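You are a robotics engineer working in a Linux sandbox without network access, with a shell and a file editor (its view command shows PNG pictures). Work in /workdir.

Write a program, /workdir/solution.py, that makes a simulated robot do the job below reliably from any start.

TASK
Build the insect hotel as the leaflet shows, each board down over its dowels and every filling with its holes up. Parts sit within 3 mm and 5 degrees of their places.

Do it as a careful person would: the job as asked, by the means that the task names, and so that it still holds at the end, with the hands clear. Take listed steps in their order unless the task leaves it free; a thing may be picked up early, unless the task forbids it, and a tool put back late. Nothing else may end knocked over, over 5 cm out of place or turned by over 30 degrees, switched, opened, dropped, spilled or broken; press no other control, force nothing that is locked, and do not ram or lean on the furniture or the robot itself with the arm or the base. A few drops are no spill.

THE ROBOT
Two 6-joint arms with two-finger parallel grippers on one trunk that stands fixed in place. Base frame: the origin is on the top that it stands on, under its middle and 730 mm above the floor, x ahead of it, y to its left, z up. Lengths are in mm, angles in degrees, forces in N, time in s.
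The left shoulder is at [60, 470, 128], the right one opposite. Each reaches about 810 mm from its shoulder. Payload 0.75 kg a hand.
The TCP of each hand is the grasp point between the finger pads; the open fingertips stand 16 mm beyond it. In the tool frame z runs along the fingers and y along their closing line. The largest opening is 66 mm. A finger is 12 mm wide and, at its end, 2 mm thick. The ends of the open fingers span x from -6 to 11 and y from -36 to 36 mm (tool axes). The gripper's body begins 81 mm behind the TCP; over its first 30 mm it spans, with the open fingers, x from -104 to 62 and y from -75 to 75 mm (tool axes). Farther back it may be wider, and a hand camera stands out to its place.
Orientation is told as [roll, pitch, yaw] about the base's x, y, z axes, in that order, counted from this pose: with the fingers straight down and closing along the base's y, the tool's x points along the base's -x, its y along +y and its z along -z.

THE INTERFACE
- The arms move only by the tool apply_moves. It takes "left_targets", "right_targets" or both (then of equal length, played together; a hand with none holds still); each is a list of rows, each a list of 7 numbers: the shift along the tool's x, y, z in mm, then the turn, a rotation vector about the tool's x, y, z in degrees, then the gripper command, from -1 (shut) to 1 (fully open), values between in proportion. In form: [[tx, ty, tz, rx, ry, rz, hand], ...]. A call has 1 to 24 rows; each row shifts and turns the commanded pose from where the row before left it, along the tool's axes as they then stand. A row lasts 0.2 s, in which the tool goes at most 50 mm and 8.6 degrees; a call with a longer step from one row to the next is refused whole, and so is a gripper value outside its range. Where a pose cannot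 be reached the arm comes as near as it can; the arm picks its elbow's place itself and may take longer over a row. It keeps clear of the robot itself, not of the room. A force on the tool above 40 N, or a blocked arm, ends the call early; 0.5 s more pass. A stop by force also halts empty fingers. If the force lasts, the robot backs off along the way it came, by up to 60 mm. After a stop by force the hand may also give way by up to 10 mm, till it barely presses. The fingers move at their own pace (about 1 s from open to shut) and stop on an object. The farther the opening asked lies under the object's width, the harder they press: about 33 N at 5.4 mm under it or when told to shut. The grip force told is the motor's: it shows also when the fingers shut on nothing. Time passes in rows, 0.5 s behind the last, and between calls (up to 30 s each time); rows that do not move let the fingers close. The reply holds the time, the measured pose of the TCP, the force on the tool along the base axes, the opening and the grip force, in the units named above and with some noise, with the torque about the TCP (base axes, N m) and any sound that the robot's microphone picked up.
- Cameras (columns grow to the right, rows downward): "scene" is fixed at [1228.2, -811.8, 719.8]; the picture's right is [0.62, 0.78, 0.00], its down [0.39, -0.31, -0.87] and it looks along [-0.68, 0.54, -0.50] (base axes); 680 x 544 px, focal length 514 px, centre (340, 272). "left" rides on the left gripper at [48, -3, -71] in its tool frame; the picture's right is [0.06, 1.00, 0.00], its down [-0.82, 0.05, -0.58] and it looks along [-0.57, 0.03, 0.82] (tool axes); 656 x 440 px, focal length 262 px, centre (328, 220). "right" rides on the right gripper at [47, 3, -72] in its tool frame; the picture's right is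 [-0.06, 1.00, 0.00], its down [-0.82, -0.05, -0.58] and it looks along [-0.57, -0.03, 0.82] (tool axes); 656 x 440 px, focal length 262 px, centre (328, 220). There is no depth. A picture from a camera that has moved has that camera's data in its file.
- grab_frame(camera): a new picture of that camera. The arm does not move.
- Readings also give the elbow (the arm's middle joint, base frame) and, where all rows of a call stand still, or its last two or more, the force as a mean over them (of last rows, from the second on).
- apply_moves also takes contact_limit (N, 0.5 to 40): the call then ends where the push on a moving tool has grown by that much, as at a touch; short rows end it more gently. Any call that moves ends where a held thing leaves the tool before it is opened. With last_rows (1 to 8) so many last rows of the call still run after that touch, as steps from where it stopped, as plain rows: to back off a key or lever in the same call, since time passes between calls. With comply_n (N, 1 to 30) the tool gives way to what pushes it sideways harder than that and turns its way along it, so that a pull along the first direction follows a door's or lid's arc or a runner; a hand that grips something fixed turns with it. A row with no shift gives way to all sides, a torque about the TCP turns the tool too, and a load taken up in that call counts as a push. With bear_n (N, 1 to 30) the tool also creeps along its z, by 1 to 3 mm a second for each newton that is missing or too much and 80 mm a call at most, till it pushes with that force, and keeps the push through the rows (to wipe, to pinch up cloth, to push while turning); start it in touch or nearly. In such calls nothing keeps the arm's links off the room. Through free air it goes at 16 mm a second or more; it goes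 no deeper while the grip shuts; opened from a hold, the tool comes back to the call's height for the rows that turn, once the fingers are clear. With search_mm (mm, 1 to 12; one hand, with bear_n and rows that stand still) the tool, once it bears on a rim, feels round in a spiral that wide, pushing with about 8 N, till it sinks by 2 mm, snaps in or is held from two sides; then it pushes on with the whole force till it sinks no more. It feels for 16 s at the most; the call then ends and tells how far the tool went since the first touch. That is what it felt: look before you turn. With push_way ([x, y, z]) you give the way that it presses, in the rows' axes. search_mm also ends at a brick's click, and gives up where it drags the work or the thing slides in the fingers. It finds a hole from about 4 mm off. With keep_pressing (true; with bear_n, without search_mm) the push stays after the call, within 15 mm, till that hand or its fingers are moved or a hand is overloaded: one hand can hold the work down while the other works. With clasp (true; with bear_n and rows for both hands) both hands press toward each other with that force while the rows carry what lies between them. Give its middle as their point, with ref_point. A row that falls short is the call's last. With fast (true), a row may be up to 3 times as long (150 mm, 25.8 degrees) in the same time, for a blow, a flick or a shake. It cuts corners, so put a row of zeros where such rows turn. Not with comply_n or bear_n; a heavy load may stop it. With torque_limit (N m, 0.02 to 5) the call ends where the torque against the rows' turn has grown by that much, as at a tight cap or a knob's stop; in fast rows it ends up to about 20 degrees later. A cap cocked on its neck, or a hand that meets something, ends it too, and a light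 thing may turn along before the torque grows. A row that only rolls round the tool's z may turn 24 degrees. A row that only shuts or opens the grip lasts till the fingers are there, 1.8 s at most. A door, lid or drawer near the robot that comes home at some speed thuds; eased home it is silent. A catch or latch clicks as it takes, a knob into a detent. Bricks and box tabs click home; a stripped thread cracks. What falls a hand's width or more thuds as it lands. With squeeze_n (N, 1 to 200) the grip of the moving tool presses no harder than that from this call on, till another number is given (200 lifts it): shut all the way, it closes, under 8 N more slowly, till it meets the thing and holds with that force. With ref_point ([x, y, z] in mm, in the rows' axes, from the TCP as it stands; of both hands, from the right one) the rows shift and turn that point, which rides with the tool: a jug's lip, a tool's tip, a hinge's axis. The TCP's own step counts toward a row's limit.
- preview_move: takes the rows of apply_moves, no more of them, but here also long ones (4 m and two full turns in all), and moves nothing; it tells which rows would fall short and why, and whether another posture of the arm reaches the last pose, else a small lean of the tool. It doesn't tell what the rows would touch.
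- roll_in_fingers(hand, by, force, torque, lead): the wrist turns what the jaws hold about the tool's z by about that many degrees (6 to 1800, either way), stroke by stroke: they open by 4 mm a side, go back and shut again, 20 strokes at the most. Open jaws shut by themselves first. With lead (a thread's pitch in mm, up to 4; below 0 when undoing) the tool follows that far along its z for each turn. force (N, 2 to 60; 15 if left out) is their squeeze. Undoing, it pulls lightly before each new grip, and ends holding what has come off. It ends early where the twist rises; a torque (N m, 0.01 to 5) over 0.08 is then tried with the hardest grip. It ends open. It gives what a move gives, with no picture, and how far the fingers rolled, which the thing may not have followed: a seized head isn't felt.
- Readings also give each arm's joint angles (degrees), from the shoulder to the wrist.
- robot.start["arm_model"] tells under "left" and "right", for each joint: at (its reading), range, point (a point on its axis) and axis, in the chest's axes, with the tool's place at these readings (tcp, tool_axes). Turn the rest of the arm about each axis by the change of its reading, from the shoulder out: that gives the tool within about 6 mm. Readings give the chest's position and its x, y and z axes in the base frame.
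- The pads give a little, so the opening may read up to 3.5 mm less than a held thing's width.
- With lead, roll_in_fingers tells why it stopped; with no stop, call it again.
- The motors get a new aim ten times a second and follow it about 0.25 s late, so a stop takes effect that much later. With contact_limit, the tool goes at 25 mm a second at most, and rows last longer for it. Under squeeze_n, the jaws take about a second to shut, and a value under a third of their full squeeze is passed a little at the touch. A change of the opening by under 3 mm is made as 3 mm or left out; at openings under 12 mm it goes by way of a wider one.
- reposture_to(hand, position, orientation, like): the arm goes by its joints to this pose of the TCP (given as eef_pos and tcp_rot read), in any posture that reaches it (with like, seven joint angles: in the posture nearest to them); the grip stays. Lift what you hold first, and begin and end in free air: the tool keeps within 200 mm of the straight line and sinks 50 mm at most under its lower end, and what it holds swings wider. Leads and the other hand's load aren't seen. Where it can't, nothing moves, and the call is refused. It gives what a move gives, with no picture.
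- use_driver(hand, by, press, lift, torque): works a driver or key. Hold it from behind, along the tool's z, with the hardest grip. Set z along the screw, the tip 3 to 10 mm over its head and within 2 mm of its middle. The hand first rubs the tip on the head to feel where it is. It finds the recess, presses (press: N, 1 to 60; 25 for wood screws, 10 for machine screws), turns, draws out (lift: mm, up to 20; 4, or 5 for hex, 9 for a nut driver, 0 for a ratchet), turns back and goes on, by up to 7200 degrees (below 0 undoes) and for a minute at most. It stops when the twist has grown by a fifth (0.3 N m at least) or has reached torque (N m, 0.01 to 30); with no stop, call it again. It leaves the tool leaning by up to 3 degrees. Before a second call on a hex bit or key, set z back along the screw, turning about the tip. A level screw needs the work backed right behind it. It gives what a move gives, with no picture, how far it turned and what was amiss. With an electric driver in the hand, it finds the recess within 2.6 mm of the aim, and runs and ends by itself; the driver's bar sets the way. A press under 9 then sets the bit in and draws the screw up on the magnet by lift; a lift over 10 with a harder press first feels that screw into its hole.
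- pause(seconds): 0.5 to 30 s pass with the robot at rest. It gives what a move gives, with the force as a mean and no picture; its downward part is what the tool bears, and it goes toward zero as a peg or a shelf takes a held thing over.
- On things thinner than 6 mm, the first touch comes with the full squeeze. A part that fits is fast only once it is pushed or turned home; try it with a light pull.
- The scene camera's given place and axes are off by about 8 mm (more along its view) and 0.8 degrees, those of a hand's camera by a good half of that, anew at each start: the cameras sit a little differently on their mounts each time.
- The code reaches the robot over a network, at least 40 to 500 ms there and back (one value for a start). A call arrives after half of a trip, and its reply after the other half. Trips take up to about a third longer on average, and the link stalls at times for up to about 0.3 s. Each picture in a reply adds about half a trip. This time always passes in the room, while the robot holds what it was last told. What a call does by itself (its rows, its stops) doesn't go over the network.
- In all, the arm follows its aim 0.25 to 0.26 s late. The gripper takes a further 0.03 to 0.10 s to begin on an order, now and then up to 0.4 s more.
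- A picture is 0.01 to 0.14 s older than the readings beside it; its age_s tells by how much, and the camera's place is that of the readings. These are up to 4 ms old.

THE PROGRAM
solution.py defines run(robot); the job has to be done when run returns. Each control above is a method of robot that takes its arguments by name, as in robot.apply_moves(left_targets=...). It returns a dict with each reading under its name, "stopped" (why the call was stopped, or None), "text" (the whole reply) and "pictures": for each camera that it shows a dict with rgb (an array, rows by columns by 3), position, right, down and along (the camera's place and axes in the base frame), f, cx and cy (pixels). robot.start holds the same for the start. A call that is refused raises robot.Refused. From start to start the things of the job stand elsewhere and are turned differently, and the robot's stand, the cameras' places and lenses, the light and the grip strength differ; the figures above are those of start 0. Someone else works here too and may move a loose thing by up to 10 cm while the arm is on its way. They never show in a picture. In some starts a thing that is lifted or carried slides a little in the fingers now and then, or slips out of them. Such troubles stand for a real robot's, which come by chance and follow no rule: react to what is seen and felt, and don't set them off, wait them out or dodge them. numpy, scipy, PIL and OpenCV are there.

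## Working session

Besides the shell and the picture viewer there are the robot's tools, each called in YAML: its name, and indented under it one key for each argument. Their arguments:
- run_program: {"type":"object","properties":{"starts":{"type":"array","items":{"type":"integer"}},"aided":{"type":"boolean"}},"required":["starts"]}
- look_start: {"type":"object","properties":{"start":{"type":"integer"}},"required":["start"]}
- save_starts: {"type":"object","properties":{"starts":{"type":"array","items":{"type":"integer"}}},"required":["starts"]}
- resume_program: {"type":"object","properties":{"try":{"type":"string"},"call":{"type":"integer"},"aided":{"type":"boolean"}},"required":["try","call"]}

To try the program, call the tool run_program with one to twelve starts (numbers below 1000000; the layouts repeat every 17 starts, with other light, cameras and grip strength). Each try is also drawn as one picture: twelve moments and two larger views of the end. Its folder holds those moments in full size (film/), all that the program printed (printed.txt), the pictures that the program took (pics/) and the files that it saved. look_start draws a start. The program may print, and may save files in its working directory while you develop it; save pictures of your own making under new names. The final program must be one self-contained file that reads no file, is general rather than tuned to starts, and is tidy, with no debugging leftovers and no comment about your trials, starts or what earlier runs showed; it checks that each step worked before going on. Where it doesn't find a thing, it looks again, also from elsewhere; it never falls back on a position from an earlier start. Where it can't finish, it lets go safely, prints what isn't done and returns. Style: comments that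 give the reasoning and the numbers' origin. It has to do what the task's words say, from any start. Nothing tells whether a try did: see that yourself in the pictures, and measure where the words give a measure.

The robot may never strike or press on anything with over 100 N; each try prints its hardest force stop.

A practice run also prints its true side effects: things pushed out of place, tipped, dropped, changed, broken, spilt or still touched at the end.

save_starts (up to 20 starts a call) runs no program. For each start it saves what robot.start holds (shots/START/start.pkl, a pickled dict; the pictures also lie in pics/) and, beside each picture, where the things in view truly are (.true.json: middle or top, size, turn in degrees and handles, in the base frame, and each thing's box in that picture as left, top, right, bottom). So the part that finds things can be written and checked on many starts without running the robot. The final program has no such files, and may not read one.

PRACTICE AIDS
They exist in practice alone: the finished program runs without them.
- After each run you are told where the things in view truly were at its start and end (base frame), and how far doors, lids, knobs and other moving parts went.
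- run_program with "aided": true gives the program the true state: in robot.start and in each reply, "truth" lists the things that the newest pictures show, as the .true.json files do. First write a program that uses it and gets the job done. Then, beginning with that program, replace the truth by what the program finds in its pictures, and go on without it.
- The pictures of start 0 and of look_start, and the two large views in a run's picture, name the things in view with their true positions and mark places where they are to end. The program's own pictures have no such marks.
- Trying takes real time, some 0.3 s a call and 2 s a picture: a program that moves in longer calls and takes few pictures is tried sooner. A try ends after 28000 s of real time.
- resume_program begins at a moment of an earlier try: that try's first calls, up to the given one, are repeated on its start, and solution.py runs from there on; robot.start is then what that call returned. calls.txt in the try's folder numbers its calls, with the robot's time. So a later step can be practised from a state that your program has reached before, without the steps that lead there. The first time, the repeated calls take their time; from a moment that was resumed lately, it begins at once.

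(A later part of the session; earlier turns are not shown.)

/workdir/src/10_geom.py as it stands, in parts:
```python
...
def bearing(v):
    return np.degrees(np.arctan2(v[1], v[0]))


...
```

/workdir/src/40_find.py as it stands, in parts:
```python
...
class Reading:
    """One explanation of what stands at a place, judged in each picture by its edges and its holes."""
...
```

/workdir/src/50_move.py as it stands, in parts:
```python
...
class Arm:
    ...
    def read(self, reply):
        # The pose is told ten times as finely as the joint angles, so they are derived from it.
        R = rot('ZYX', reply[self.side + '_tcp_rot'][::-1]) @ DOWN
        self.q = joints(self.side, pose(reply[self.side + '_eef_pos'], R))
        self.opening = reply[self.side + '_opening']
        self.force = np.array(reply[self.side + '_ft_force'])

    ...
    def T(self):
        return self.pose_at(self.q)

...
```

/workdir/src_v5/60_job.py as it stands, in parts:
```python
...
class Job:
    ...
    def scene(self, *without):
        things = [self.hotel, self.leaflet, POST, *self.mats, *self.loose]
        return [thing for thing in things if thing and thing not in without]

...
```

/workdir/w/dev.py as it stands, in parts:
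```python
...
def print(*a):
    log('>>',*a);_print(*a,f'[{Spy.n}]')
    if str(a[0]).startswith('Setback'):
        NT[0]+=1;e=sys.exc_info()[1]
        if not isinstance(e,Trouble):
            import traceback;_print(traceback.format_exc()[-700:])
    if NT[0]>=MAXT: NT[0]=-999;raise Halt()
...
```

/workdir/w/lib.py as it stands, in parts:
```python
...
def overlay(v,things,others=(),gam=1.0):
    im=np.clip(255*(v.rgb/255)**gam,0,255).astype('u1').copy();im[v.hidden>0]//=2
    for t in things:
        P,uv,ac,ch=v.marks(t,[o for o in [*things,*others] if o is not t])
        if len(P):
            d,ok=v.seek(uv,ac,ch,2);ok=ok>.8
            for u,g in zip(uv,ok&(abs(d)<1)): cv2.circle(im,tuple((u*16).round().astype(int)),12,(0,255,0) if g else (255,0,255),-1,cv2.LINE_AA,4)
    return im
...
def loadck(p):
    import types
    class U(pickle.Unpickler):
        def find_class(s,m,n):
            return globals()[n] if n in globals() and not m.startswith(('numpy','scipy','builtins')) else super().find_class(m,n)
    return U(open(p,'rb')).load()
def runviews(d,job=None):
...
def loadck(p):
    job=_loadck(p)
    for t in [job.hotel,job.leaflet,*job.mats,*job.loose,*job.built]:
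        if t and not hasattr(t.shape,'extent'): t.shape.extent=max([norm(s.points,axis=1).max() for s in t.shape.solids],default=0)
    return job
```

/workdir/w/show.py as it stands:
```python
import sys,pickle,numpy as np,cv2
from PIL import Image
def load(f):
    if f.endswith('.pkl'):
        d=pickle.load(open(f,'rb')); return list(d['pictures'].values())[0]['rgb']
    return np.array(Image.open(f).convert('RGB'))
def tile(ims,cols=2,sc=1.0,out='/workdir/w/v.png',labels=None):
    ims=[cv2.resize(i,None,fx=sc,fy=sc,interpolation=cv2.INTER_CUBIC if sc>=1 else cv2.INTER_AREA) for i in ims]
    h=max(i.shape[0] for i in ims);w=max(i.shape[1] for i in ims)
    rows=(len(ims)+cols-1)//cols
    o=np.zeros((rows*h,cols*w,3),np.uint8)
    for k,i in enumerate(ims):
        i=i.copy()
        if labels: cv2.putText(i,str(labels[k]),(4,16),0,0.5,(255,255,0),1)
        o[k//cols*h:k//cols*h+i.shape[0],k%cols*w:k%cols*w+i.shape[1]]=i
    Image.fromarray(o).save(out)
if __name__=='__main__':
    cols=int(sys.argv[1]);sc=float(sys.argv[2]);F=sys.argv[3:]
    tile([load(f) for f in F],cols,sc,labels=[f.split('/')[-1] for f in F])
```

run_program:
  starts: [34,35,37,38,40,41,42,43,44,46,48,49]

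```text
start 34: the program ran to its end; ended at 4837 s after 2342 calls; force stops 1, the hardest at 67 N; side effects: none; picture: runs/034_start34/film.png
truly, at the start (base frame, mm): hotel back board middle [498.0, 23.0, 12.0], turned -178.0 degrees; hotel side board middle [574.0, -310.0, 37.0], turned 88.0 degrees; hotel side board middle [407.0, -306.0, 37.0], turned 88.0 degrees; hotel cross board middle [490.0, -308.0, 37.0], turned 88.0 degrees; hotel cross board middle [658.0, -312.0, 37.0], turned 88.0 degrees; hotel divider middle [596.0, -179.0, 37.0], turned 88.0 degrees; hotel divider middle [486.0, -176.0, 37.0], turned 88.0 degrees; hotel ceiling board middle [532.0, -309.0, 37.0], turned 88.0 degrees; long roof board middle [449.0, -307.0, 41.0], turned 88.0 degrees; short roof board middle [616.0, -311.0, 41.0], turned 88.0 degrees; drilled nest block middle [592.0, 225.0, 34.0], turned 143.0 degrees; drilled nest block middle [543.0, 420.0, 34.0], turned -45.0 degrees; clay nest brick middle [513.0, 322.0, 34.0], turned -79.0 degrees; clay nest brick middle [687.0, 423.0, 13.0], turned -86.0 degrees; reed bundle middle [399.0, 432.0, 34.0], turned 131.0 degrees; reed bundle middle [509.0, 209.0, 34.0], turned 33.0 degrees
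truly, at the end (base frame, mm): hotel back board middle [485.0, 9.0, 12.0], turned -71.0 degrees; hotel side board middle [574.0, -310.0, 37.0], turned 88.0 degrees; hotel side board middle [415.0, 55.0, 40.0], turned -161.0 degrees; hotel cross board middle [280.0, -412.0, 28.0], turned -20.0 degrees; hotel cross board middle [658.0, -312.0, 37.0], turned 88.0 degrees; hotel divider middle [596.0, -179.0, 37.0], turned 88.0 degrees; hotel divider middle [486.0, -176.0, 37.0], turned 88.0 degrees; hotel ceiling board middle [532.0, -309.0, 37.0], turned 88.0 degrees; long roof board middle [448.0, -307.0, 41.0], turned 88.0 degrees; short roof board middle [616.0, -311.0, 41.0], turned 88.0 degrees; drilled nest block middle [581.0, 245.0, 34.0], turned 149.0 degrees; drilled nest block middle [511.0, 429.0, 35.0], turned 58.0 degrees; clay nest brick middle [493.0, 333.0, 34.0], turned -74.0 degrees; clay nest brick middle [687.0, 423.0, 13.0], turned -86.0 degrees; reed bundle middle [369.0, 431.0, 34.0], turned 137.0 degrees; reed bundle middle [500.0, 220.0, 34.0], turned 39.0 degrees
found 18 {} 2
Setback with 1 parts built in: the side has its holes elsewhere [140]
Setback with 1 parts built in: the side has its holes elsewhere [146]
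Setback with 1 parts built in: the side does not go in [297]
Setback with 1 parts built in: the side does not go in [452]
Setback with 1 parts built in: the side does not go in [658]
Setback with 1 parts built in: the side does not go in [881]
Setback with 1 parts built in: the side does not go in [1090]
Setback with 1 parts built in: the side does not go in [1298]
Setback with 1 parts built in: the side does not go in [1518]
Setback with 1 parts built in: the side does not go in [1729]
Setback with 1 parts built in: the side does not show in the fingers as it should [1769]
Setback with 1 parts built in: the side does not go in [1989]
Setback with 1 parts built in: the side does not show where it was [2012]
Setback with 1 parts built in: the side needs another grip [2077]
STIR side [2080]
Setback with 1 parts built in: the side does not show where it was [2159]
Setback with 1 parts built in: the fingers missed the side [2237]
Setback with 1 parts built in: the side needs another grip [2246]
Setback with 1 parts built in: the side needs another grip [2254]
Setback with 1 parts built in: the side does not show where it was [2267]
STIR side [2290]
Setback with 1 parts built in: the left arm stopped: stopped in row 6 (left hand): the force on the tool passed its limit at 67 N (the readings are from after the stop); the commanded pose is now the measured one [2325]
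Setback with 1 parts built in: the side needs another grip [2330]
Setback with 1 parts built in: the fingers missed the side [2342]
HALT 1

start 35: the program ran to its end; ended at 1378 s after 820 calls; force stops 0; side effects: none; picture: runs/034_start35/film.png
truly, at the start (base frame, mm): hotel back board middle [515.0, -78.0, 12.0], turned 85.0 degrees; hotel side board middle [573.0, -426.0, 37.0], turned 88.0 degrees; hotel side board middle [405.0, -420.0, 37.0], turned 88.0 degrees; hotel cross board middle [489.0, -423.0, 37.0], turned 88.0 degrees; hotel cross board middle [657.0, -429.0, 37.0], turned 88.0 degrees; hotel divider middle [596.0, -294.0, 37.0], turned 88.0 degrees; hotel divider middle [486.0, -290.0, 37.0], turned 88.0 degrees; hotel ceiling board middle [531.0, -424.0, 37.0], turned 88.0 degrees; long roof board middle [447.0, -421.0, 41.0], turned 88.0 degrees; short roof board middle [615.0, -427.0, 41.0], turned 88.0 degrees; drilled nest block middle [538.0, 75.0, 31.0], turned 101.0 degrees; drilled nest block middle [542.0, 331.0, 34.0], turned 97.0 degrees; clay nest brick middle [646.0, 347.0, 34.0], turned -156.0 degrees; clay nest brick middle [623.0, 264.0, 34.0], turned 150.0 degrees; reed bundle middle [352.0, 261.0, 13.0], turned -83.0 degrees; reed bundle middle [546.0, 160.0, 34.0], turned -97.0 degrees
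truly, at the end (base frame, mm): hotel back board middle [393.0, -53.0, 12.0], turned 116.0 degrees; hotel side board middle [468.0, -89.0, 40.0], turned 26.0 degrees; hotel side board middle [409.0, 29.0, 40.0], turned 26.0 degrees; hotel cross board middle [492.0, -4.0, 40.0], turned 116.0 degrees; hotel cross board middle [433.0, -32.0, 40.0], turned 116.0 degrees; hotel divider middle [403.0, -47.0, 40.0], turned 26.0 degrees; hotel divider middle [463.0, -18.0, 40.0], turned 26.0 degrees; hotel ceiling board middle [374.0, -62.0, 40.0], turned 116.0 degrees; long roof board middle [352.0, -119.0, 44.0], turned -18.0 degrees; short roof board middle [317.0, -39.0, 44.0], turned 71.0 degrees; drilled nest block middle [389.0, -18.0, 37.0], turned 116.0 degrees; drilled nest block middle [478.0, -48.0, 37.0], turned 26.0 degrees; clay nest brick middle [406.0, -83.0, 37.0], turned 116.0 degrees; clay nest brick middle [429.0, -71.0, 37.0], turned 116.0 degrees; reed bundle middle [430.0, 18.0, 37.0], turned -114.0 degrees; reed bundle middle [467.0, 5.0, 37.0], turned -112.0 degrees
found 18 {} 2
Setback with 0 parts built in: the hotel does not show where it was [56]
END 18 [] calls 820 cpu 102

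start 37: the program ran to its end; ended at 2178 s after 1057 calls; force stops 0; side effects: none; picture: runs/034_start37/film.png
truly, at the start (base frame, mm): hotel back board middle [509.0, -101.0, 12.0], turned 96.0 degrees; hotel side board middle [574.0, -427.0, 37.0], turned 88.0 degrees; hotel side board middle [406.0, -421.0, 37.0], turned 88.0 degrees; hotel cross board middle [490.0, -424.0, 37.0], turned 88.0 degrees; hotel cross board middle [658.0, -429.0, 37.0], turned 88.0 degrees; hotel divider middle [596.0, -295.0, 37.0], turned 88.0 degrees; hotel divider middle [486.0, -292.0, 37.0], turned 88.0 degrees; hotel ceiling board middle [532.0, -425.0, 37.0], turned 88.0 degrees; long roof board middle [448.0, -423.0, 41.0], turned 88.0 degrees; short roof board middle [616.0, -428.0, 41.0], turned 88.0 degrees; drilled nest block middle [621.0, 166.0, 34.0], turned 113.0 degrees; drilled nest block middle [470.0, 309.0, 34.0], turned 149.0 degrees; clay nest brick middle [619.0, 324.0, 34.0], turned 30.0 degrees; clay nest brick middle [397.0, 231.0, 34.0], turned 98.0 degrees; reed bundle middle [686.0, 246.0, 13.0], turned 87.0 degrees; reed bundle middle [554.0, 76.0, 25.0], turned 149.0 degrees
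truly, at the end (base frame, mm): hotel back board middle [432.0, -57.0, 12.0], turned 115.0 degrees; hotel side board middle [506.0, -96.0, 40.0], turned 25.0 degrees; hotel side board middle [451.0, 24.0, 40.0], turned 25.0 degrees; hotel cross board middle [533.0, -11.0, 40.0], turned 114.0 degrees; hotel cross board middle [473.0, -39.0, 40.0], turned 115.0 degrees; hotel divider middle [442.0, -52.0, 40.0], turned 25.0 degrees; hotel divider middle [503.0, -25.0, 40.0], turned 25.0 degrees; hotel ceiling board middle [412.0, -66.0, 40.0], turned 115.0 degrees; long roof board middle [389.0, -123.0, 44.0], turned -20.0 degrees; short roof board middle [356.0, -42.0, 44.0], turned 70.0 degrees; drilled nest block middle [517.0, -55.0, 37.0], turned 115.0 degrees; drilled nest block middle [428.0, -22.0, 37.0], turned 115.0 degrees; clay nest brick middle [467.0, -77.0, 37.0], turned -65.0 degrees; clay nest brick middle [444.0, -88.0, 37.0], turned 115.0 degrees; reed bundle middle [473.0, 12.0, 37.0], turned -140.0 degrees; reed bundle middle [507.0, -2.0, 37.0], turned 137.0 degrees
found 18 {} 2
Setback with 15 parts built in: the reeds does not show where it was [697]
Setback with 15 parts built in: the left arm stopped: out of reach [715]
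Setback with 15 parts built in: the left arm stopped: out of reach [728]
Setback with 15 parts built in: the left arm stopped: out of reach [742]
Setback with 15 parts built in: the left arm stopped: out of reach [756]
Setback with 15 parts built in: the left arm stopped: out of reach [771]
Setback with 15 parts built in: the left arm stopped: out of reach [785]
Setback with 15 parts built in: the left arm stopped: out of reach [795]
Setback with 15 parts built in: the left arm stopped: out of reach [809]
Setback with 15 parts built in: the left arm stopped: out of reach [821]
Setback with 15 parts built in: the left arm stopped: out of reach [829]
Setback with 15 parts built in: the left arm stopped: out of reach [841]
Setback with 15 parts built in: the left arm stopped: out of reach [854]
Setback with 15 parts built in: the left arm stopped: out of reach [867]
END 18 [] calls 1057 cpu 174

start 38: the program ran to its end; ended at 1529 s after 912 calls; force stops 0; side effects: none; picture: runs/034_start38/film.png
truly, at the start (base frame, mm): hotel back board middle [403.0, -2.0, 12.0], turned -29.0 degrees; hotel side board middle [179.0, -266.0, 37.0], turned 43.0 degrees; hotel side board middle [65.0, -144.0, 37.0], turned 43.0 degrees; hotel cross board middle [122.0, -205.0, 37.0], turned 43.0 degrees; hotel cross board middle [237.0, -327.0, 37.0], turned 43.0 degrees; hotel divider middle [288.0, -189.0, 37.0], turned 43.0 degrees; hotel divider middle [213.0, -109.0, 37.0], turned 43.0 degrees; hotel ceiling board middle [151.0, -235.0, 37.0], turned 43.0 degrees; long roof board middle [93.0, -174.0, 41.0], turned 43.0 degrees; short roof board middle [208.0, -297.0, 41.0], turned 43.0 degrees; drilled nest block middle [657.0, 74.0, 34.0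], turned -133.0 degrees; drilled nest block middle [674.0, 321.0, 34.0], turned -83.0 degrees; clay nest brick middle [715.0, 226.0, 34.0], turned -70.0 degrees; clay nest brick middle [574.0, 317.0, 34.0], turned -96.0 degrees; reed bundle middle [704.0, 140.0, 34.0], turned -177.0 degrees; reed bundle middle [541.0, 163.0, 34.0], turned -175.0 degrees
truly, at the end (base frame, mm): hotel back board middle [392.0, -54.0, 12.0], turned -122.0 degrees; hotel side board middle [384.0, 29.0, 40.0], turned -32.0 degrees; hotel side board middle [314.0, -83.0, 40.0], turned 148.0 degrees; hotel cross board middle [354.0, -30.0, 40.0], turned 58.0 degrees; hotel cross board middle [298.0, 5.0, 40.0], turned 58.0 degrees; hotel divider middle [326.0, -13.0, 40.0], turned 148.0 degrees; hotel divider middle [382.0, -48.0, 40.0], turned 148.0 degrees; hotel ceiling board middle [410.0, -65.0, 40.0], turned 58.0 degrees; long roof board middle [471.0, -54.0, 44.0], turned 103.0 degrees; short roof board middle [420.0, -126.0, 44.0], turned 13.0 degrees; drilled nest block middle [344.0, 16.0, 37.0], turned -122.0 degrees; drilled nest block middle [365.0, -76.0, 37.0], turned -122.0 degrees; clay nest brick middle [388.0, -13.0, 37.0], turned -122.0 degrees; clay nest brick middle [411.0, -26.0, 37.0], turned -122.0 degrees; reed bundle middle [304.0, -24.0, 37.0], turned 122.0 degrees; reed bundle middle [313.0, -59.0, 37.0], turned 155.0 degrees
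found 18 {} 2
END 18 [] calls 912 cpu 87

start 40: the program ran to its end; ended at 2045 s after 1047 calls; force stops 0; side effects: none; picture: runs/034_start40/film.png
truly, at the start (base frame, mm): hotel back board middle [537.0, -46.0, 12.0], turned 93.0 degrees; hotel side board middle [612.0, -358.0, 37.0], turned 89.0 degrees; hotel side board middle [444.0, -354.0, 37.0], turned 89.0 degrees; hotel cross board middle [528.0, -356.0, 37.0], turned 89.0 degrees; hotel cross board middle [696.0, -360.0, 37.0], turned 89.0 degrees; hotel divider middle [633.0, -226.0, 37.0], turned 89.0 degrees; hotel divider middle [523.0, -224.0, 37.0], turned 89.0 degrees; hotel ceiling board middle [570.0, -357.0, 37.0], turned 89.0 degrees; long roof board middle [486.0, -355.0, 41.0], turned 89.0 degrees; short roof board middle [654.0, -359.0, 41.0], turned 89.0 degrees; drilled nest block middle [705.0, 124.0, 30.0], turned 108.0 degrees; drilled nest block middle [624.0, 388.0, 34.0], turned 143.0 degrees; clay nest brick middle [495.0, 387.0, 34.0], turned -155.0 degrees; clay nest brick middle [490.0, 262.0, 34.0], turned 126.0 degrees; reed bundle middle [408.0, 360.0, 13.0], turned -94.0 degrees; reed bundle middle [563.0, 105.0, 25.0], turned -142.0 degrees
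truly, at the end (base frame, mm): hotel back board middle [460.0, 35.0, 12.0], turned 44.0 degrees; hotel side board middle [448.0, -47.0, 40.0], turned -46.0 degrees; hotel side board middle [543.0, 44.0, 40.0], turned 134.0 degrees; hotel cross board middle [537.0, -45.0, 40.0], turned 44.0 degrees; hotel cross board middle [491.0, 3.0, 40.0], turned 44.0 degrees; hotel divider middle [468.0, 27.0, 40.0], turned 134.0 degrees; hotel divider middle [514.0, -21.0, 40.0], turned 134.0 degrees; hotel ceiling board middle [445.0, 51.0, 40.0], turned 44.0 degrees; long roof board middle [384.0, 55.0, 44.0], turned 89.0 degrees; short roof board middle [451.0, 112.0, 44.0], turned -1.0 degrees; drilled nest block middle [492.0, 50.0, 37.0], turned 44.0 degrees; drilled nest block middle [490.0, -45.0, 37.0], turned 134.0 degrees; clay nest brick middle [436.0, 13.0, 37.0], turned -136.0 degrees; clay nest brick middle [454.0, -5.0, 37.0], turned 44.0 degrees; reed bundle middle [539.0, 20.0, 37.0], turned -19.0 degrees; reed bundle middle [558.0, 1.0, 37.0], turned -92.0 degrees
found 18 {} 2
Setback with 14 parts built in: the reeds does not show where it was [863]
END 18 [] calls 1047 cpu 167

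start 41: the program ran to its end; ended at 1596 s after 849 calls; force stops 0; side effects: none; picture: runs/034_start41/film.png
truly, at the start (base frame, mm): hotel back board middle [333.0, 17.0, 12.0], turned 38.0 degrees; hotel side board middle [188.0, -271.0, 37.0], turned 47.0 degrees; hotel side board middle [65.0, -156.0, 37.0], turned 47.0 degrees; hotel cross board middle [126.0, -214.0, 37.0], turned 47.0 degrees; hotel cross board middle [249.0, -328.0, 37.0], turned 47.0 degrees; hotel divider middle [291.0, -187.0, 37.0], turned 47.0 degrees; hotel divider middle [211.0, -112.0, 37.0], turned 47.0 degrees; hotel ceiling board middle [157.0, -242.0, 37.0], turned 47.0 degrees; long roof board middle [96.0, -185.0, 41.0], turned 47.0 degrees; short roof board middle [218.0, -300.0, 41.0], turned 47.0 degrees; drilled nest block middle [579.0, 16.0, 30.0], turned -137.0 degrees; drilled nest block middle [640.0, 292.0, 34.0], turned 114.0 degrees; clay nest brick middle [481.0, 320.0, 25.0], turned -137.0 degrees; clay nest brick middle [564.0, 254.0, 34.0], turned -135.0 degrees; reed bundle middle [660.0, 153.0, 34.0], turned 48.0 degrees; reed bundle middle [515.0, 184.0, 34.0], turned 133.0 degrees
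truly, at the end (base frame, mm): hotel back board middle [373.0, -13.0, 12.0], turned 110.0 degrees; hotel side board middle [443.0, -59.0, 40.0], turned -160.0 degrees; hotel side board middle [399.0, 66.0, 40.0], turned 20.0 degrees; hotel cross board middle [415.0, 2.0, 40.0], turned 110.0 degrees; hotel cross board middle [477.0, 24.0, 40.0], turned 110.0 degrees; hotel divider middle [447.0, 13.0, 40.0], turned 20.0 degrees; hotel divider middle [384.0, -9.0, 40.0], turned 20.0 degrees; hotel ceiling board middle [353.0, -21.0, 40.0], turned 110.0 degrees; long roof board middle [324.0, -75.0, 44.0], turned -25.0 degrees; short roof board middle [299.0, 9.0, 44.0], turned 65.0 degrees; drilled nest block middle [372.0, 22.0, 37.0], turned 110.0 degrees; drilled nest block middle [458.0, -19.0, 37.0], turned 20.0 degrees; clay nest brick middle [382.0, -45.0, 37.0], turned -70.0 degrees; clay nest brick middle [407.0, -36.0, 37.0], turned 110.0 degrees; reed bundle middle [419.0, 51.0, 37.0], turned 28.0 degrees; reed bundle middle [427.0, 26.0, 37.0], turned 116.0 degrees
found 18 {} 2
Setback with 10 parts built in: the block does not show where it was [502]
Setback with 10 parts built in: the block has slid too far in the fingers [526]
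Setback with 12 parts built in: the left arm stopped: stopped in row 6 (left hand): the held thing left the tool; the commanded pose is now the measured one [612]
END 18 [] calls 849 cpu 121

start 42: the program ran to its end; ended at 1642 s after 983 calls; force stops 0; side effects: none; picture: runs/034_start42/film.png
truly, at the start (base frame, mm): hotel back board middle [377.0, -12.0, 12.0], turned 27.0 degrees; hotel side board middle [179.0, -278.0, 37.0], turned 44.0 degrees; hotel side board middle [63.0, -156.0, 37.0], turned 44.0 degrees; hotel cross board middle [121.0, -217.0, 37.0], turned 44.0 degrees; hotel cross board middle [237.0, -339.0, 37.0], turned 44.0 degrees; hotel divider middle [287.0, -200.0, 37.0], turned 44.0 degrees; hotel divider middle [211.0, -120.0, 37.0], turned 44.0 degrees; hotel ceiling board middle [150.0, -248.0, 37.0], turned 44.0 degrees; long roof board middle [92.0, -187.0, 41.0], turned 44.0 degrees; short roof board middle [208.0, -308.0, 41.0], turned 44.0 degrees; drilled nest block middle [575.0, 59.0, 34.0], turned 56.0 degrees; drilled nest block middle [652.0, 284.0, 34.0], turned 51.0 degrees; clay nest brick middle [743.0, 243.0, 34.0], turned -109.0 degrees; clay nest brick middle [528.0, 279.0, 34.0], turned 47.0 degrees; reed bundle middle [626.0, 157.0, 34.0], turned 134.0 degrees; reed bundle middle [476.0, 97.0, 13.0], turned 130.0 degrees
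truly, at the end (base frame, mm): hotel back board middle [361.0, -30.0, 12.0], turned 76.0 degrees; hotel side board middle [394.0, -107.0, 40.0], turned 166.0 degrees; hotel side board middle [426.0, 21.0, 40.0], turned 166.0 degrees; hotel cross board middle [404.0, -42.0, 40.0], turned 76.0 degrees; hotel cross board middle [468.0, -57.0, 40.0], turned 76.0 degrees; hotel divider middle [436.0, -50.0, 40.0], turned -14.0 degrees; hotel divider middle [372.0, -33.0, 40.0], turned -14.0 degrees; hotel ceiling board middle [340.0, -25.0, 40.0], turned 76.0 degrees; long roof board middle [286.0, -54.0, 44.0], turned 121.0 degrees; short roof board middle [311.0, 30.0, 44.0], turned 30.0 degrees; drilled nest block middle [379.0, -1.0, 37.0], turned 76.0 degrees; drilled nest block middle [428.0, -82.0, 37.0], turned -14.0 degrees; clay nest brick middle [351.0, -62.0, 37.0], turned -104.0 degrees; clay nest brick middle [376.0, -69.0, 37.0], turned -104.0 degrees; reed bundle middle [428.0, -27.0, 37.0], turned 140.0 degrees; reed bundle middle [435.0, -2.0, 37.0], turned -18.0 degrees
found 18 {} 2
Setback with 15 parts built in: the reeds does not show where it was [773]
END 18 [] calls 983 cpu 94

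start 43: the program ran to its end; ended at 4557 s after 1710 calls; force stops 0; side effects: none; picture: runs/034_start43/film.png
truly, at the start (base frame, mm): hotel back board middle [510.0, -11.0, 12.0], turned 90.0 degrees; hotel side board middle [621.0, -346.0, 37.0], turned 94.0 degrees; hotel side board middle [453.0, -357.0, 37.0], turned 94.0 degrees; hotel cross board middle [537.0, -351.0, 37.0], turned 94.0 degrees; hotel cross board middle [705.0, -341.0, 37.0], turned 94.0 degrees; hotel divider middle [631.0, -213.0, 37.0], turned 94.0 degrees; hotel divider middle [521.0, -220.0, 37.0], turned 94.0 degrees; hotel ceiling board middle [579.0, -349.0, 37.0], turned 94.0 degrees; long roof board middle [495.0, -354.0, 41.0], turned 94.0 degrees; short roof board middle [663.0, -344.0, 41.0], turned 94.0 degrees; drilled nest block middle [683.0, 157.0, 34.0], turned -96.0 degrees; drilled nest block middle [556.0, 370.0, 34.0], turned 19.0 degrees; clay nest brick middle [479.0, 389.0, 34.0], turned 60.0 degrees; clay nest brick middle [428.0, 261.0, 32.0], turned 23.0 degrees; reed bundle middle [658.0, 275.0, 34.0], turned 93.0 degrees; reed bundle middle [594.0, 211.0, 34.0], turned -53.0 degrees
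truly, at the end (base frame, mm): hotel back board middle [445.0, 37.0, 12.0], turned 47.0 degrees; hotel side board middle [527.0, 50.0, 40.0], turned -43.0 degrees; hotel cross board middle [525.0, -39.0, 40.0], turned 46.0 degrees; hotel cross board middle [477.0, 6.0, 40.0], turned 47.0 degrees; hotel divider middle [453.0, 29.0, 40.0], turned 137.0 degrees; hotel divider middle [502.0, -17.0, 40.0], turned 137.0 degrees; hotel ceiling board middle [430.0, 52.0, 40.0], turned 47.0 degrees; long roof board middle [368.0, 53.0, 44.0], turned 92.0 degrees; short roof board middle [432.0, 114.0, 44.0], turned 2.0 degrees; drilled nest block middle [476.0, 53.0, 37.0], turned -133.0 degrees; drilled nest block middle [478.0, -41.0, 37.0], turned -43.0 degrees; clay nest brick middle [439.0, -4.0, 37.0], turned 47.0 degrees; clay nest brick middle [420.0, 14.0, 37.0], turned 47.0 degrees; reed bundle middle [524.0, -12.0, 37.0], turned 54.0 degrees; reed bundle middle [543.0, 7.0, 37.0], turned -77.0 degrees; reed bundle middle [505.0, 6.0, 37.0], turned 40.0 degrees
found 18 {} 2
Setback with 18 parts built in: the leaflet needs another grip [913]
Setback with 18 parts built in: the hotel is not to be found [950]
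Setback with 18 parts built in: the hotel is not to be found [988]
Setback with 18 parts built in: the hotel is not to be found [1026]
Setback with 18 parts built in: the hotel is not to be found [1064]
Setback with 18 parts built in: the hotel is not to be found [1102]
Setback with 18 parts built in: the hotel is not to be found [1140]
Setback with 18 parts built in: the hotel is not to be found [1178]
Setback with 18 parts built in: the hotel is not to be found [1216]
Setback with 18 parts built in: the hotel is not to be found [1254]
Setback with 18 parts built in: the hotel is not to be found [1292]
Setback with 18 parts built in: the hotel is not to be found [1330]
Setback with 18 parts built in: the hotel is not to be found [1368]
Setback with 18 parts built in: the hotel is not to be found [1406]
Setback with 18 parts built in: the hotel is not to be found [1444]
Setback with 18 parts built in: the hotel is not to be found [1482]
Setback with 18 parts built in: the hotel is not to be found [1520]
Setback with 18 parts built in: the hotel is not to be found [1558]
Setback with 18 parts built in: the hotel is not to be found [1596]
Setback with 18 parts built in: the hotel is not to be found [1634]
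Setback with 18 parts built in: the hotel is not to be found [1672]
Setback with 18 parts built in: the hotel is not to be found [1710]
HALT in finish

start 44: the program ran to its end; ended at 932 s after 552 calls; force stops 0; side effects: none; picture: runs/034_start44/film.png
truly, at the start (base frame, mm): hotel back board middle [581.0, -27.0, 12.0], turned 62.0 degrees; hotel side board middle [621.0, -368.0, 37.0], turned 93.0 degrees; hotel side board middle [453.0, -376.0, 37.0], turned 93.0 degrees; hotel cross board middle [537.0, -372.0, 37.0], turned 93.0 degrees; hotel cross board middle [705.0, -363.0, 37.0], turned 93.0 degrees; hotel divider middle [632.0, -235.0, 37.0], turned 93.0 degrees; hotel divider middle [522.0, -240.0, 37.0], turned 93.0 degrees; hotel ceiling board middle [579.0, -370.0, 37.0], turned 93.0 degrees; long roof board middle [495.0, -374.0, 41.0], turned 93.0 degrees; short roof board middle [663.0, -365.0, 41.0], turned 93.0 degrees; drilled nest block middle [558.0, 215.0, 34.0], turned 103.0 degrees; drilled nest block middle [570.0, 363.0, 34.0], turned 94.0 degrees; clay nest brick middle [681.0, 351.0, 34.0], turned -66.0 degrees; clay nest brick middle [421.0, 282.0, 30.0], turned 169.0 degrees; reed bundle middle [472.0, 328.0, 34.0], turned 84.0 degrees; reed bundle middle [729.0, 181.0, 25.0], turned 141.0 degrees
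truly, at the end (base frame, mm): hotel back board middle [528.0, -51.0, 12.0], turned 75.0 degrees; hotel side board middle [594.0, 1.0, 40.0], turned 165.0 degrees; hotel side board middle [561.0, -127.0, 40.0], turned -15.0 degrees; hotel cross board middle [635.0, -78.0, 40.0], turned 75.0 degrees; hotel cross board middle [572.0, -62.0, 40.0], turned 75.0 degrees; hotel divider middle [540.0, -54.0, 40.0], turned 165.0 degrees; hotel divider middle [603.0, -70.0, 40.0], turned 165.0 degrees; hotel ceiling board middle [507.0, -45.0, 40.0], turned 76.0 degrees; long roof board middle [452.0, -74.0, 44.0], turned 120.0 degrees; short roof board middle [663.0, -365.0, 41.0], turned 93.0 degrees; drilled nest block middle [558.0, 215.0, 34.0], turned 103.0 degrees; drilled nest block middle [570.0, 363.0, 34.0], turned 94.0 degrees; clay nest brick middle [681.0, 351.0, 34.0], turned -66.0 degrees; clay nest brick middle [421.0, 282.0, 30.0], turned 169.0 degrees; reed bundle middle [472.0, 328.0, 34.0], turned 84.0 degrees; reed bundle middle [729.0, 181.0, 25.0], turned 141.0 degrees
found 18 {} 2
Setback with 8 parts built in: the place of the short roof is out of reach [501]
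Setback with 8 parts built in: the place of the short roof is out of reach [504]
Setback with 8 parts built in: the place of the short roof is out of reach [506]
Setback with 8 parts built in: the place of the short roof is out of reach [509]
Setback with 8 parts built in: the place of the short roof is out of reach [511]
Setback with 8 parts built in: the place of the short roof is out of reach [514]
Setback with 8 parts built in: the place of the short roof is out of reach [516]
Setback with 8 parts built in: the place of the short roof is out of reach [519]
Setback with 8 parts built in: the place of the short roof is out of reach [521]
Setback with 8 parts built in: the place of the short roof is out of reach [524]
Setback with 8 parts built in: the place of the short roof is out of reach [526]
Setback with 8 parts built in: the place of the short roof is out of reach [528]
Setback with 8 parts built in: the place of the short roof is out of reach [530]
Setback with 8 parts built in: the place of the short roof is out of reach [532]
Setback with 8 parts built in: the place of the short roof is out of reach [535]
Setback with 8 parts built in: the place of the short roof is out of reach [537]
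Setback with 8 parts built in: the place of the short roof is out of reach [540]
Setback with 8 parts built in: the place of the short roof is out of reach [542]
Setback with 8 parts built in: the place of the short roof is out of reach [545]
Setback with 8 parts built in: the place of the short roof is out of reach [547]
Setback with 8 parts built in: the place of the short roof is out of reach [550]
Setback with 8 parts built in: the place of the short roof is out of reach [552]
HALT 8

start 46: the program ran to its end; ended at 10614 s after 3432 calls; force stops 0; side effects: none; picture: runs/034_start46/film.png
truly, at the start (base frame, mm): hotel back board middle [523.0, -50.0, 12.0], turned 85.0 degrees; hotel side board middle [614.0, -353.0, 37.0], turned 91.0 degrees; hotel side board middle [446.0, -355.0, 37.0], turned 91.0 degrees; hotel cross board middle [530.0, -354.0, 37.0], turned 91.0 degrees; hotel cross board middle [698.0, -351.0, 37.0], turned 91.0 degrees; hotel divider middle [629.0, -220.0, 37.0], turned 91.0 degrees; hotel divider middle [519.0, -222.0, 37.0], turned 91.0 degrees; hotel ceiling board middle [572.0, -353.0, 37.0], turned 91.0 degrees; long roof board middle [488.0, -355.0, 41.0], turned 91.0 degrees; short roof board middle [656.0, -352.0, 41.0], turned 91.0 degrees; drilled nest block middle [529.0, 167.0, 34.0], turned -13.0 degrees; drilled nest block middle [542.0, 382.0, 34.0], turned -51.0 degrees; clay nest brick middle [678.0, 260.0, 34.0], turned 44.0 degrees; clay nest brick middle [471.0, 300.0, 34.0], turned 62.0 degrees; reed bundle middle [612.0, 399.0, 34.0], turned 150.0 degrees; reed bundle middle [728.0, 135.0, 25.0], turned -78.0 degrees
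truly, at the end (base frame, mm): hotel back board middle [460.0, -26.0, 12.0], turned 129.0 degrees; hotel side board middle [541.0, -45.0, 40.0], turned 39.0 degrees; hotel side board middle [458.0, 57.0, 40.0], turned -141.0 degrees; hotel cross board middle [546.0, 44.0, 40.0], turned 129.0 degrees; hotel cross board middle [495.0, 2.0, 40.0], turned 129.0 degrees; hotel divider middle [469.0, -19.0, 40.0], turned -141.0 degrees; hotel divider middle [520.0, 23.0, 40.0], turned -141.0 degrees; hotel ceiling board middle [443.0, -40.0, 40.0], turned 129.0 degrees; long roof board middle [434.0, -101.0, 44.0], turned 174.0 degrees; short roof board middle [383.0, -30.0, 44.0], turned 84.0 degrees; drilled nest block middle [541.0, -4.0, 37.0], turned -51.0 degrees; drilled nest block middle [447.0, 7.0, 37.0], turned -51.0 degrees; clay nest brick middle [500.0, -37.0, 37.0], turned -51.0 degrees; clay nest brick middle [479.0, -53.0, 37.0], turned 129.0 degrees; reed bundle middle [519.0, 46.0, 37.0], turned 123.0 degrees; reed bundle middle [501.0, 67.0, 37.0], turned -107.0 degrees
found 17 {'reeds': 1} 2
Setback with 15 parts built in: the reeds needs another grip [836]
Setback with 15 parts built in: the reeds has slid too far in the fingers [853]
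STIR reeds [964]
Setback with 16 parts built in: the reeds does not show where it was [1059]
STIR reeds [1293]
STIR reeds [1526]
Setback with 16 parts built in: the reeds does not show where it was [1620]
Setback with 16 parts built in: the reeds does not show where it was [1656]
STIR reeds [1677]
STIR reeds [1713]
Setback with 16 parts built in: the reeds does not show where it was [1748]
Setback with 16 parts built in: the reeds does not show where it was [1844]
Setback with 16 parts built in: the reeds does not show where it was [1939]
STIR reeds [2071]
STIR reeds [2204]
STIR reeds [2333]
Setback with 16 parts built in: the reeds does not show where it was [2483]
STIR reeds [2709]
Setback with 16 parts built in: the reeds does not show where it was [2851]
Setback with 16 parts built in: the reeds does not show where it was [3017]
Setback with 16 parts built in: the reeds does not show where it was [3154]
Setback with 16 parts built in: the reeds does not show where it was [3243]
Setback with 16 parts built in: the reeds does not show where it was [3276]
STIR reeds [3371]
Setback with 16 parts built in: the reeds does not show where it was [3408]
FAILED the reeds does not show where it was
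Setback with 16 parts built in: the leaflet needs another grip [3411]
END 16 [] calls 3432 cpu 4505

start 48: the program ran to its end; ended at 1790 s after 961 calls; force stops 0; side effects: none; picture: runs/034_start48/film.png
truly, at the start (base frame, mm): hotel back board middle [604.0, 32.0, 12.0], turned 7.0 degrees; hotel side board middle [572.0, -298.0, 37.0], turned 95.0 degrees; hotel side board middle [405.0, -312.0, 37.0], turned 95.0 degrees; hotel cross board middle [489.0, -305.0, 37.0], turned 95.0 degrees; hotel cross board middle [656.0, -290.0, 37.0], turned 95.0 degrees; hotel divider middle [579.0, -165.0, 37.0], turned 95.0 degrees; hotel divider middle [469.0, -174.0, 37.0], turned 95.0 degrees; hotel ceiling board middle [530.0, -301.0, 37.0], turned 95.0 degrees; long roof board middle [447.0, -308.0, 41.0], turned 95.0 degrees; short roof board middle [614.0, -294.0, 41.0], turned 95.0 degrees; drilled nest block middle [676.0, 337.0, 30.0], turned 176.0 degrees; drilled nest block middle [520.0, 413.0, 34.0], turned 94.0 degrees; clay nest brick middle [649.0, 464.0, 32.0], turned 83.0 degrees; clay nest brick middle [429.0, 353.0, 34.0], turned -144.0 degrees; reed bundle middle [454.0, 451.0, 34.0], turned -64.0 degrees; reed bundle middle [675.0, 255.0, 25.0], turned 163.0 degrees
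truly, at the end (base frame, mm): hotel back board middle [427.0, 41.0, 12.0], turned 125.0 degrees; hotel side board middle [507.0, 16.0, 40.0], turned -145.0 degrees; hotel side board middle [431.0, 124.0, 40.0], turned 35.0 degrees; hotel cross board middle [518.0, 105.0, 40.0], turned 125.0 degrees; hotel cross board middle [464.0, 67.0, 40.0], turned 125.0 degrees; hotel divider middle [436.0, 48.0, 40.0], turned -145.0 degrees; hotel divider middle [491.0, 86.0, 40.0], turned -145.0 degrees; hotel ceiling board middle [409.0, 29.0, 40.0], turned 125.0 degrees; long roof board middle [395.0, -31.0, 44.0], turned 170.0 degrees; short roof board middle [349.0, 43.0, 44.0], turned 79.0 degrees; drilled nest block middle [511.0, 58.0, 37.0], turned 125.0 degrees; drilled nest block middle [417.0, 75.0, 37.0], turned 35.0 degrees; clay nest brick middle [445.0, 13.0, 37.0], turned -55.0 degrees; clay nest brick middle [466.0, 28.0, 37.0], turned 125.0 degrees; reed bundle middle [470.0, 94.0, 37.0], turned -111.0 degrees; reed bundle middle [453.0, 117.0, 37.0], turned 137.0 degrees
found 18 {} 2
Setback with 0 parts built in: the right arm stopped: stopped in row 3 (right hand): the held thing left the tool; the commanded pose is now the measured one [70]
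Setback with 9 parts built in: the block does not show where it was [646]
END 18 [] calls 961 cpu 153

start 49: the program ran to its end; ended at 1559 s after 871 calls; force stops 0; side effects: none; picture: runs/034_start49/film.png
truly, at the start (base frame, mm): hotel back board middle [542.0, 34.0, 12.0], turned -9.0 degrees; hotel side board middle [575.0, -319.0, 37.0], turned 93.0 degrees; hotel side board middle [408.0, -329.0, 37.0], turned 93.0 degrees; hotel cross board middle [491.0, -324.0, 37.0], turned 93.0 degrees; hotel cross board middle [659.0, -314.0, 37.0], turned 93.0 degrees; hotel divider middle [586.0, -186.0, 37.0], turned 93.0 degrees; hotel divider middle [476.0, -193.0, 37.0], turned 93.0 degrees; hotel ceiling board middle [533.0, -322.0, 37.0], turned 93.0 degrees; long roof board middle [450.0, -326.0, 41.0], turned 93.0 degrees; short roof board middle [617.0, -317.0, 41.0], turned 93.0 degrees; drilled nest block middle [608.0, 259.0, 34.0], turned -3.0 degrees; drilled nest block middle [617.0, 373.0, 34.0], turned 15.0 degrees; clay nest brick middle [380.0, 296.0, 32.0], turned -40.0 degrees; clay nest brick middle [448.0, 493.0, 13.0], turned 1.0 degrees; reed bundle middle [357.0, 470.0, 13.0], turned -98.0 degrees; reed bundle middle [520.0, 237.0, 34.0], turned 89.0 degrees
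truly, at the end (base frame, mm): hotel back board middle [419.0, 85.0, 12.0], turned 48.0 degrees; hotel side board middle [413.0, 1.0, 40.0], turned 138.0 degrees; hotel side board middle [501.0, 100.0, 40.0], turned 139.0 degrees; hotel cross board middle [503.0, 11.0, 40.0], turned 48.0 degrees; hotel cross board middle [453.0, 55.0, 40.0], turned 49.0 degrees; hotel divider middle [478.0, 33.0, 40.0], turned 139.0 degrees; hotel divider middle [428.0, 77.0, 40.0], turned 139.0 degrees; hotel ceiling board middle [403.0, 99.0, 40.0], turned 49.0 degrees; long roof board middle [342.0, 98.0, 44.0], turned 93.0 degrees; short roof board middle [403.0, 160.0, 44.0], turned 3.0 degrees; drilled nest block middle [455.0, 7.0, 37.0], turned -42.0 degrees; drilled nest block middle [450.0, 102.0, 37.0], turned -41.0 degrees; clay nest brick middle [417.0, 44.0, 37.0], turned 49.0 degrees; clay nest brick middle [396.0, 60.0, 37.0], turned -131.0 degrees; reed bundle middle [498.0, 77.0, 37.0], turned -11.0 degrees; reed bundle middle [501.0, 38.0, 37.0], turned 93.0 degrees
found 18 {} 2
Setback with 0 parts built in: the right arm stopped: stopped in row 6 (right hand): the held thing left the tool; the commanded pose is now the measured one [88]
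Setback with 16 parts built in: the left arm stopped: out of reach [768]
Setback with 16 parts built in: the left arm stopped: out of reach [777]
END 18 [] calls 871 cpu 131
```

```bash
cd /workdir; grep -E "TAKE|SET|SEARCH|BELIEF|>>|TEXT|holes|RESULT|STEP" runs/034_start34/log.txt | cut -c1-200 | head -30; sed -n '/^\[137 /,/^\[147 /p' runs/034_start34/log.txt | cut -c1-150; python3 - <<'EOF'
exec(open('/workdir/w/lib.py').read())
for f in sorted(glob.glob('/workdir/runs/034_start34/ck*.pk'))[:9]:
    job=loadck(f);print(f[-9:],[(p.kind,p.T[:3,3].round().tolist()) for p in job.loose if p.kind in('side','cross')])
EOF
```

```text
[0 0s] STEP prepare 0
[34 65s] STEP explore 0
[50 125s] SEARCHED 34 [ 519.4 -209.8    0. ] {'block': 2, 'brick': 2, 'reeds': 4, 'log': 1}
[50 125s] BELIEF [('cross', [708.0, -201.0, -3.0], 48)]
[63 184s] SEARCHED 50 [529.4 315.2   0. ] {}
[63 184s] BELIEF [('cross', [708.0, -201.0, -3.0], 48), ('brick', [694.0, 424.0, 12.0], 90), ('reeds', [296.0, 327.0, 24.0], 15)]
[63 184s] STEP bring_hotel 0
[81 218s] STEP advance 0
[81 218s] TAKE side [ 413.4 -305.5    8.5] [-0. -0.  1.] grip 243 [-40.7   0.   40. ] way [ 0.   0.7 -0.7] skew 0 fam 27
[93 243s] holes None 0
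[93 243s] holes None 0
[112 270s] RESULT check side [-0.  -0.1 -0.1 -0.3 -0.5  0.1] 0.2 0.7
[112 270s] STEP bring_hotel 1
[135 309s] STEP advance 1
[135 309s] TAKE side [ 502.1 -301.2    8.1] [-0.1  0.   1. ] grip 225 [-31.7   0.   40. ] way [ 0.1  0.3 -1. ] skew 0 fam 9
[140 322s] >> Setback with 1 parts built in: the side has its holes elsewhere
[143 327s] TAKE side [ 493.8 -302.1   64.9] [-0. -0. -1.] grip 210 [-0.2  0.  26.6] way [ 0.   0.2 -1. ] skew 0 fam -1
[146 336s] >> Setback with 1 parts built in: the side has its holes elsewhere
[150 344s] TAKE side [ 495.  -318.4   18.8] [0. 0. 1.] grip 471 [31.7 -0.  40. ] way [-0.  -0.3 -1. ] skew 0 fam 9
[162 369s] holes None 0
[162 369s] holes None -6
[223 458s] holes None 0
[223 458s] holes None -6
[283 548s] holes None 0
[283 548s] holes None -6
[297 568s] >> Setback with 1 parts built in: the side does not go in
[298 569s] SETDOWN [ 505. -485.    0.] [0. 0. 1.] way [ 0.2  0.  -1. ]
[312 590s] TAKE side [ 505.  -485.    -1.5] [0. 0. 1.] grip 471 [31.7 -0.  40. ] way [ 0.3 -0.  -1. ] skew 0 fam 9
[323 612s] holes None 0
[323 612s] holes None -3
[137 320s] r travel 17 [ 481. -348.  148.] err [-0.9 -0.9 -9.6 -0.4  1.2 -0.4] dq [  4  87  51 -28 -28  45] F [ 0.9 -0.8  2.4] op 22.8 
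[138 320s] fit 0138_5 side [-10.1  10.    1.3   9.4   7.8  -1.2] 121 0.79
[139 322s] r travel 2 [ 489. -339.  107.] err [ 1.1 -1.5  1.9 -0.5  0.1 -0.1] dq [ -4  17 -68 -46  72  31] F [-6.8 -2.2 -1.2] op 22.8 
[140 322s] fit 0140_6 side [ 8.7 -1.4  2.9 -2.1 -7.6  1.6] 136 0.85
[140 322s] >> Setback with 1 parts built in: the side has its holes elsewhere
[140 322s] CHECKPOINT 140
[141 324s] r rise 6 [ 487. -340.  192.] err [-1.6 -0.4  1.9 -0.2 -0.3  0.5] dq [ 13 -49  35 -30  -6 -39] F [-0.2  0.4 -3.6] op 22.8 
[142 327s] r travel 10 [367. -78. 206.] err [ 1.1  0.9 -5.5 -0.6 -0.1 -0.3] dq [ 15  57  11 -47 -26  35] F [-5.9 -8.6 -4.4] op 65.8 
[143 327s] TAKE side [ 493.8 -302.1   64.9] [-0. -0. -1.] grip 210 [-0.2  0.  26.6] way [ 0.   0.2 -1. ] skew 0 fam -1
[145 336s] r travel 23 [ 495. -315.  159.] err [ 1.4  0.5  0.7  1.   0.2 -0.3] dq [-42  19 -29 104   5 -22] F [8.3 1.7 1.5] op 23.0 
[146 336s] fit 0146_7 side [-15.2   2.4  -8.    0.9  -0.8   0. ] 96 0.68
[146 336s] >> Setback with 1 parts built in: the side has its holes elsewhere
[146 336s] CHECKPOINT 146
[147 338s] r rise 3 [ 497. -317.  193.] err [ 0.6 -1.4  2.8  0.   0.1  0.2] dq [-21  11 -70   5  71 -26] F [ 1.1  0.5 -4.1] op 23.0 
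ck0034.pk []
ck0050.pk [('side', [413.0, -305.0, 9.0]), ('cross', [663.0, -313.0, 7.0]), ('side', [502.0, -301.0, 8.0]), ('cross', [729.0, -200.0, -22.0])]
ck0063.pk [('side', [413.0, -305.0, 9.0]), ('cross', [663.0, -313.0, 7.0]), ('side', [502.0, -301.0, 8.0]), ('cross', [729.0, -200.0, -22.0])]
ck0081.pk [('side', [413.0, -305.0, 9.0]), ('cross', [663.0, -313.0, 7.0]), ('side', [502.0, -301.0, 8.0]), ('cross', [729.0, -200.0, -22.0])]
ck0112.pk [('cross', [663.0, -313.0, 7.0]), ('side', [502.0, -301.0, 8.0]), ('cross', [729.0, -200.0, -22.0])]
ck0135.pk [('cross', [663.0, -313.0, 7.0]), ('side', [502.0, -301.0, 8.0]), ('cross', [729.0, -200.0, -22.0])]
ck0140.pk [('cross', [663.0, -313.0, 7.0]), ('side', [494.0, -302.0, 65.0]), ('cross', [729.0, -200.0, -22.0])]
ck0146.pk [('cross', [663.0, -313.0, 7.0]), ('side', [495.0, -318.0, 19.0]), ('cross', [729.0, -200.0, -22.0])]
ck0297.pk [('cross', [663.0, -313.0, 7.0]), ('cross', [729.0, -200.0, -22.0])]
```

```bash
cd /workdir; export OMP_NUM_THREADS=1 OPENBLAS_NUM_THREADS=1; cat > /tmp/t.py <<'EOF'
exec(open('/workdir/w/lib.py').read())
d='/workdir/runs/034_start34';job=loadck(d+'/ck0050.pk');V=runviews(d);ns=[n for n in V if 34<n<=50];print(ns)
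for p in job.loose:
    r=Reading(p.kind,p.T,[V[n] for n in ns],job.scene(p));print(p.kind,p.T[:3,3],bearing(p.T[:,0]),r.count,round(r.share,2),r.worth,r.whole)
ims=[overlay(V[n],job.loose,job.scene(*job.loose)) for n in ns[:6]]
cv2.imwrite('w/v.png',np.vstack([np.hstack(ims[i:i+2]) for i in range(0,6,2)])[...,::-1])
print(job.right.offsets,job.left.offsets)
EOF
python3 /tmp/t.py
```

```text
[36, 38, 40, 42, 44, 46, 48, 50]
short roof [ 623.22 -311.3     5.58] 88.69873241925745 724 0.93 628 True
long roof [ 453.26 -307.06    7.69] 88.49893148450599 387 0.92 325 True
side [ 413.45 -305.45    8.51] 88.78660077579784 410 0.74 196 True
ceiling [ 538.3  -309.36    5.78] 88.33689964311016 655 0.82 425 True
cross [ 662.61 -312.96    6.95] 84.77050391695518 630 0.74 302 True
divider [ 492.2  -175.43    8.73] 89.64844912720595 306 0.66 100 True
divider [ 602.46 -178.86    8.71] 87.2583696354351 554 0.58 90 True
side [ 502.08 -301.23    8.09] 88.68661354395539 477 0.65 141 True
cross [ 728.53 -200.28  -21.8 ] 90.32109810102041 651 0.73 297 True
[-1.39 -0.27  0.33  3.51 -1.45 -2.14] [ 1.52 -0.27  0.1  -3.65 -1.41 -1.13]
```

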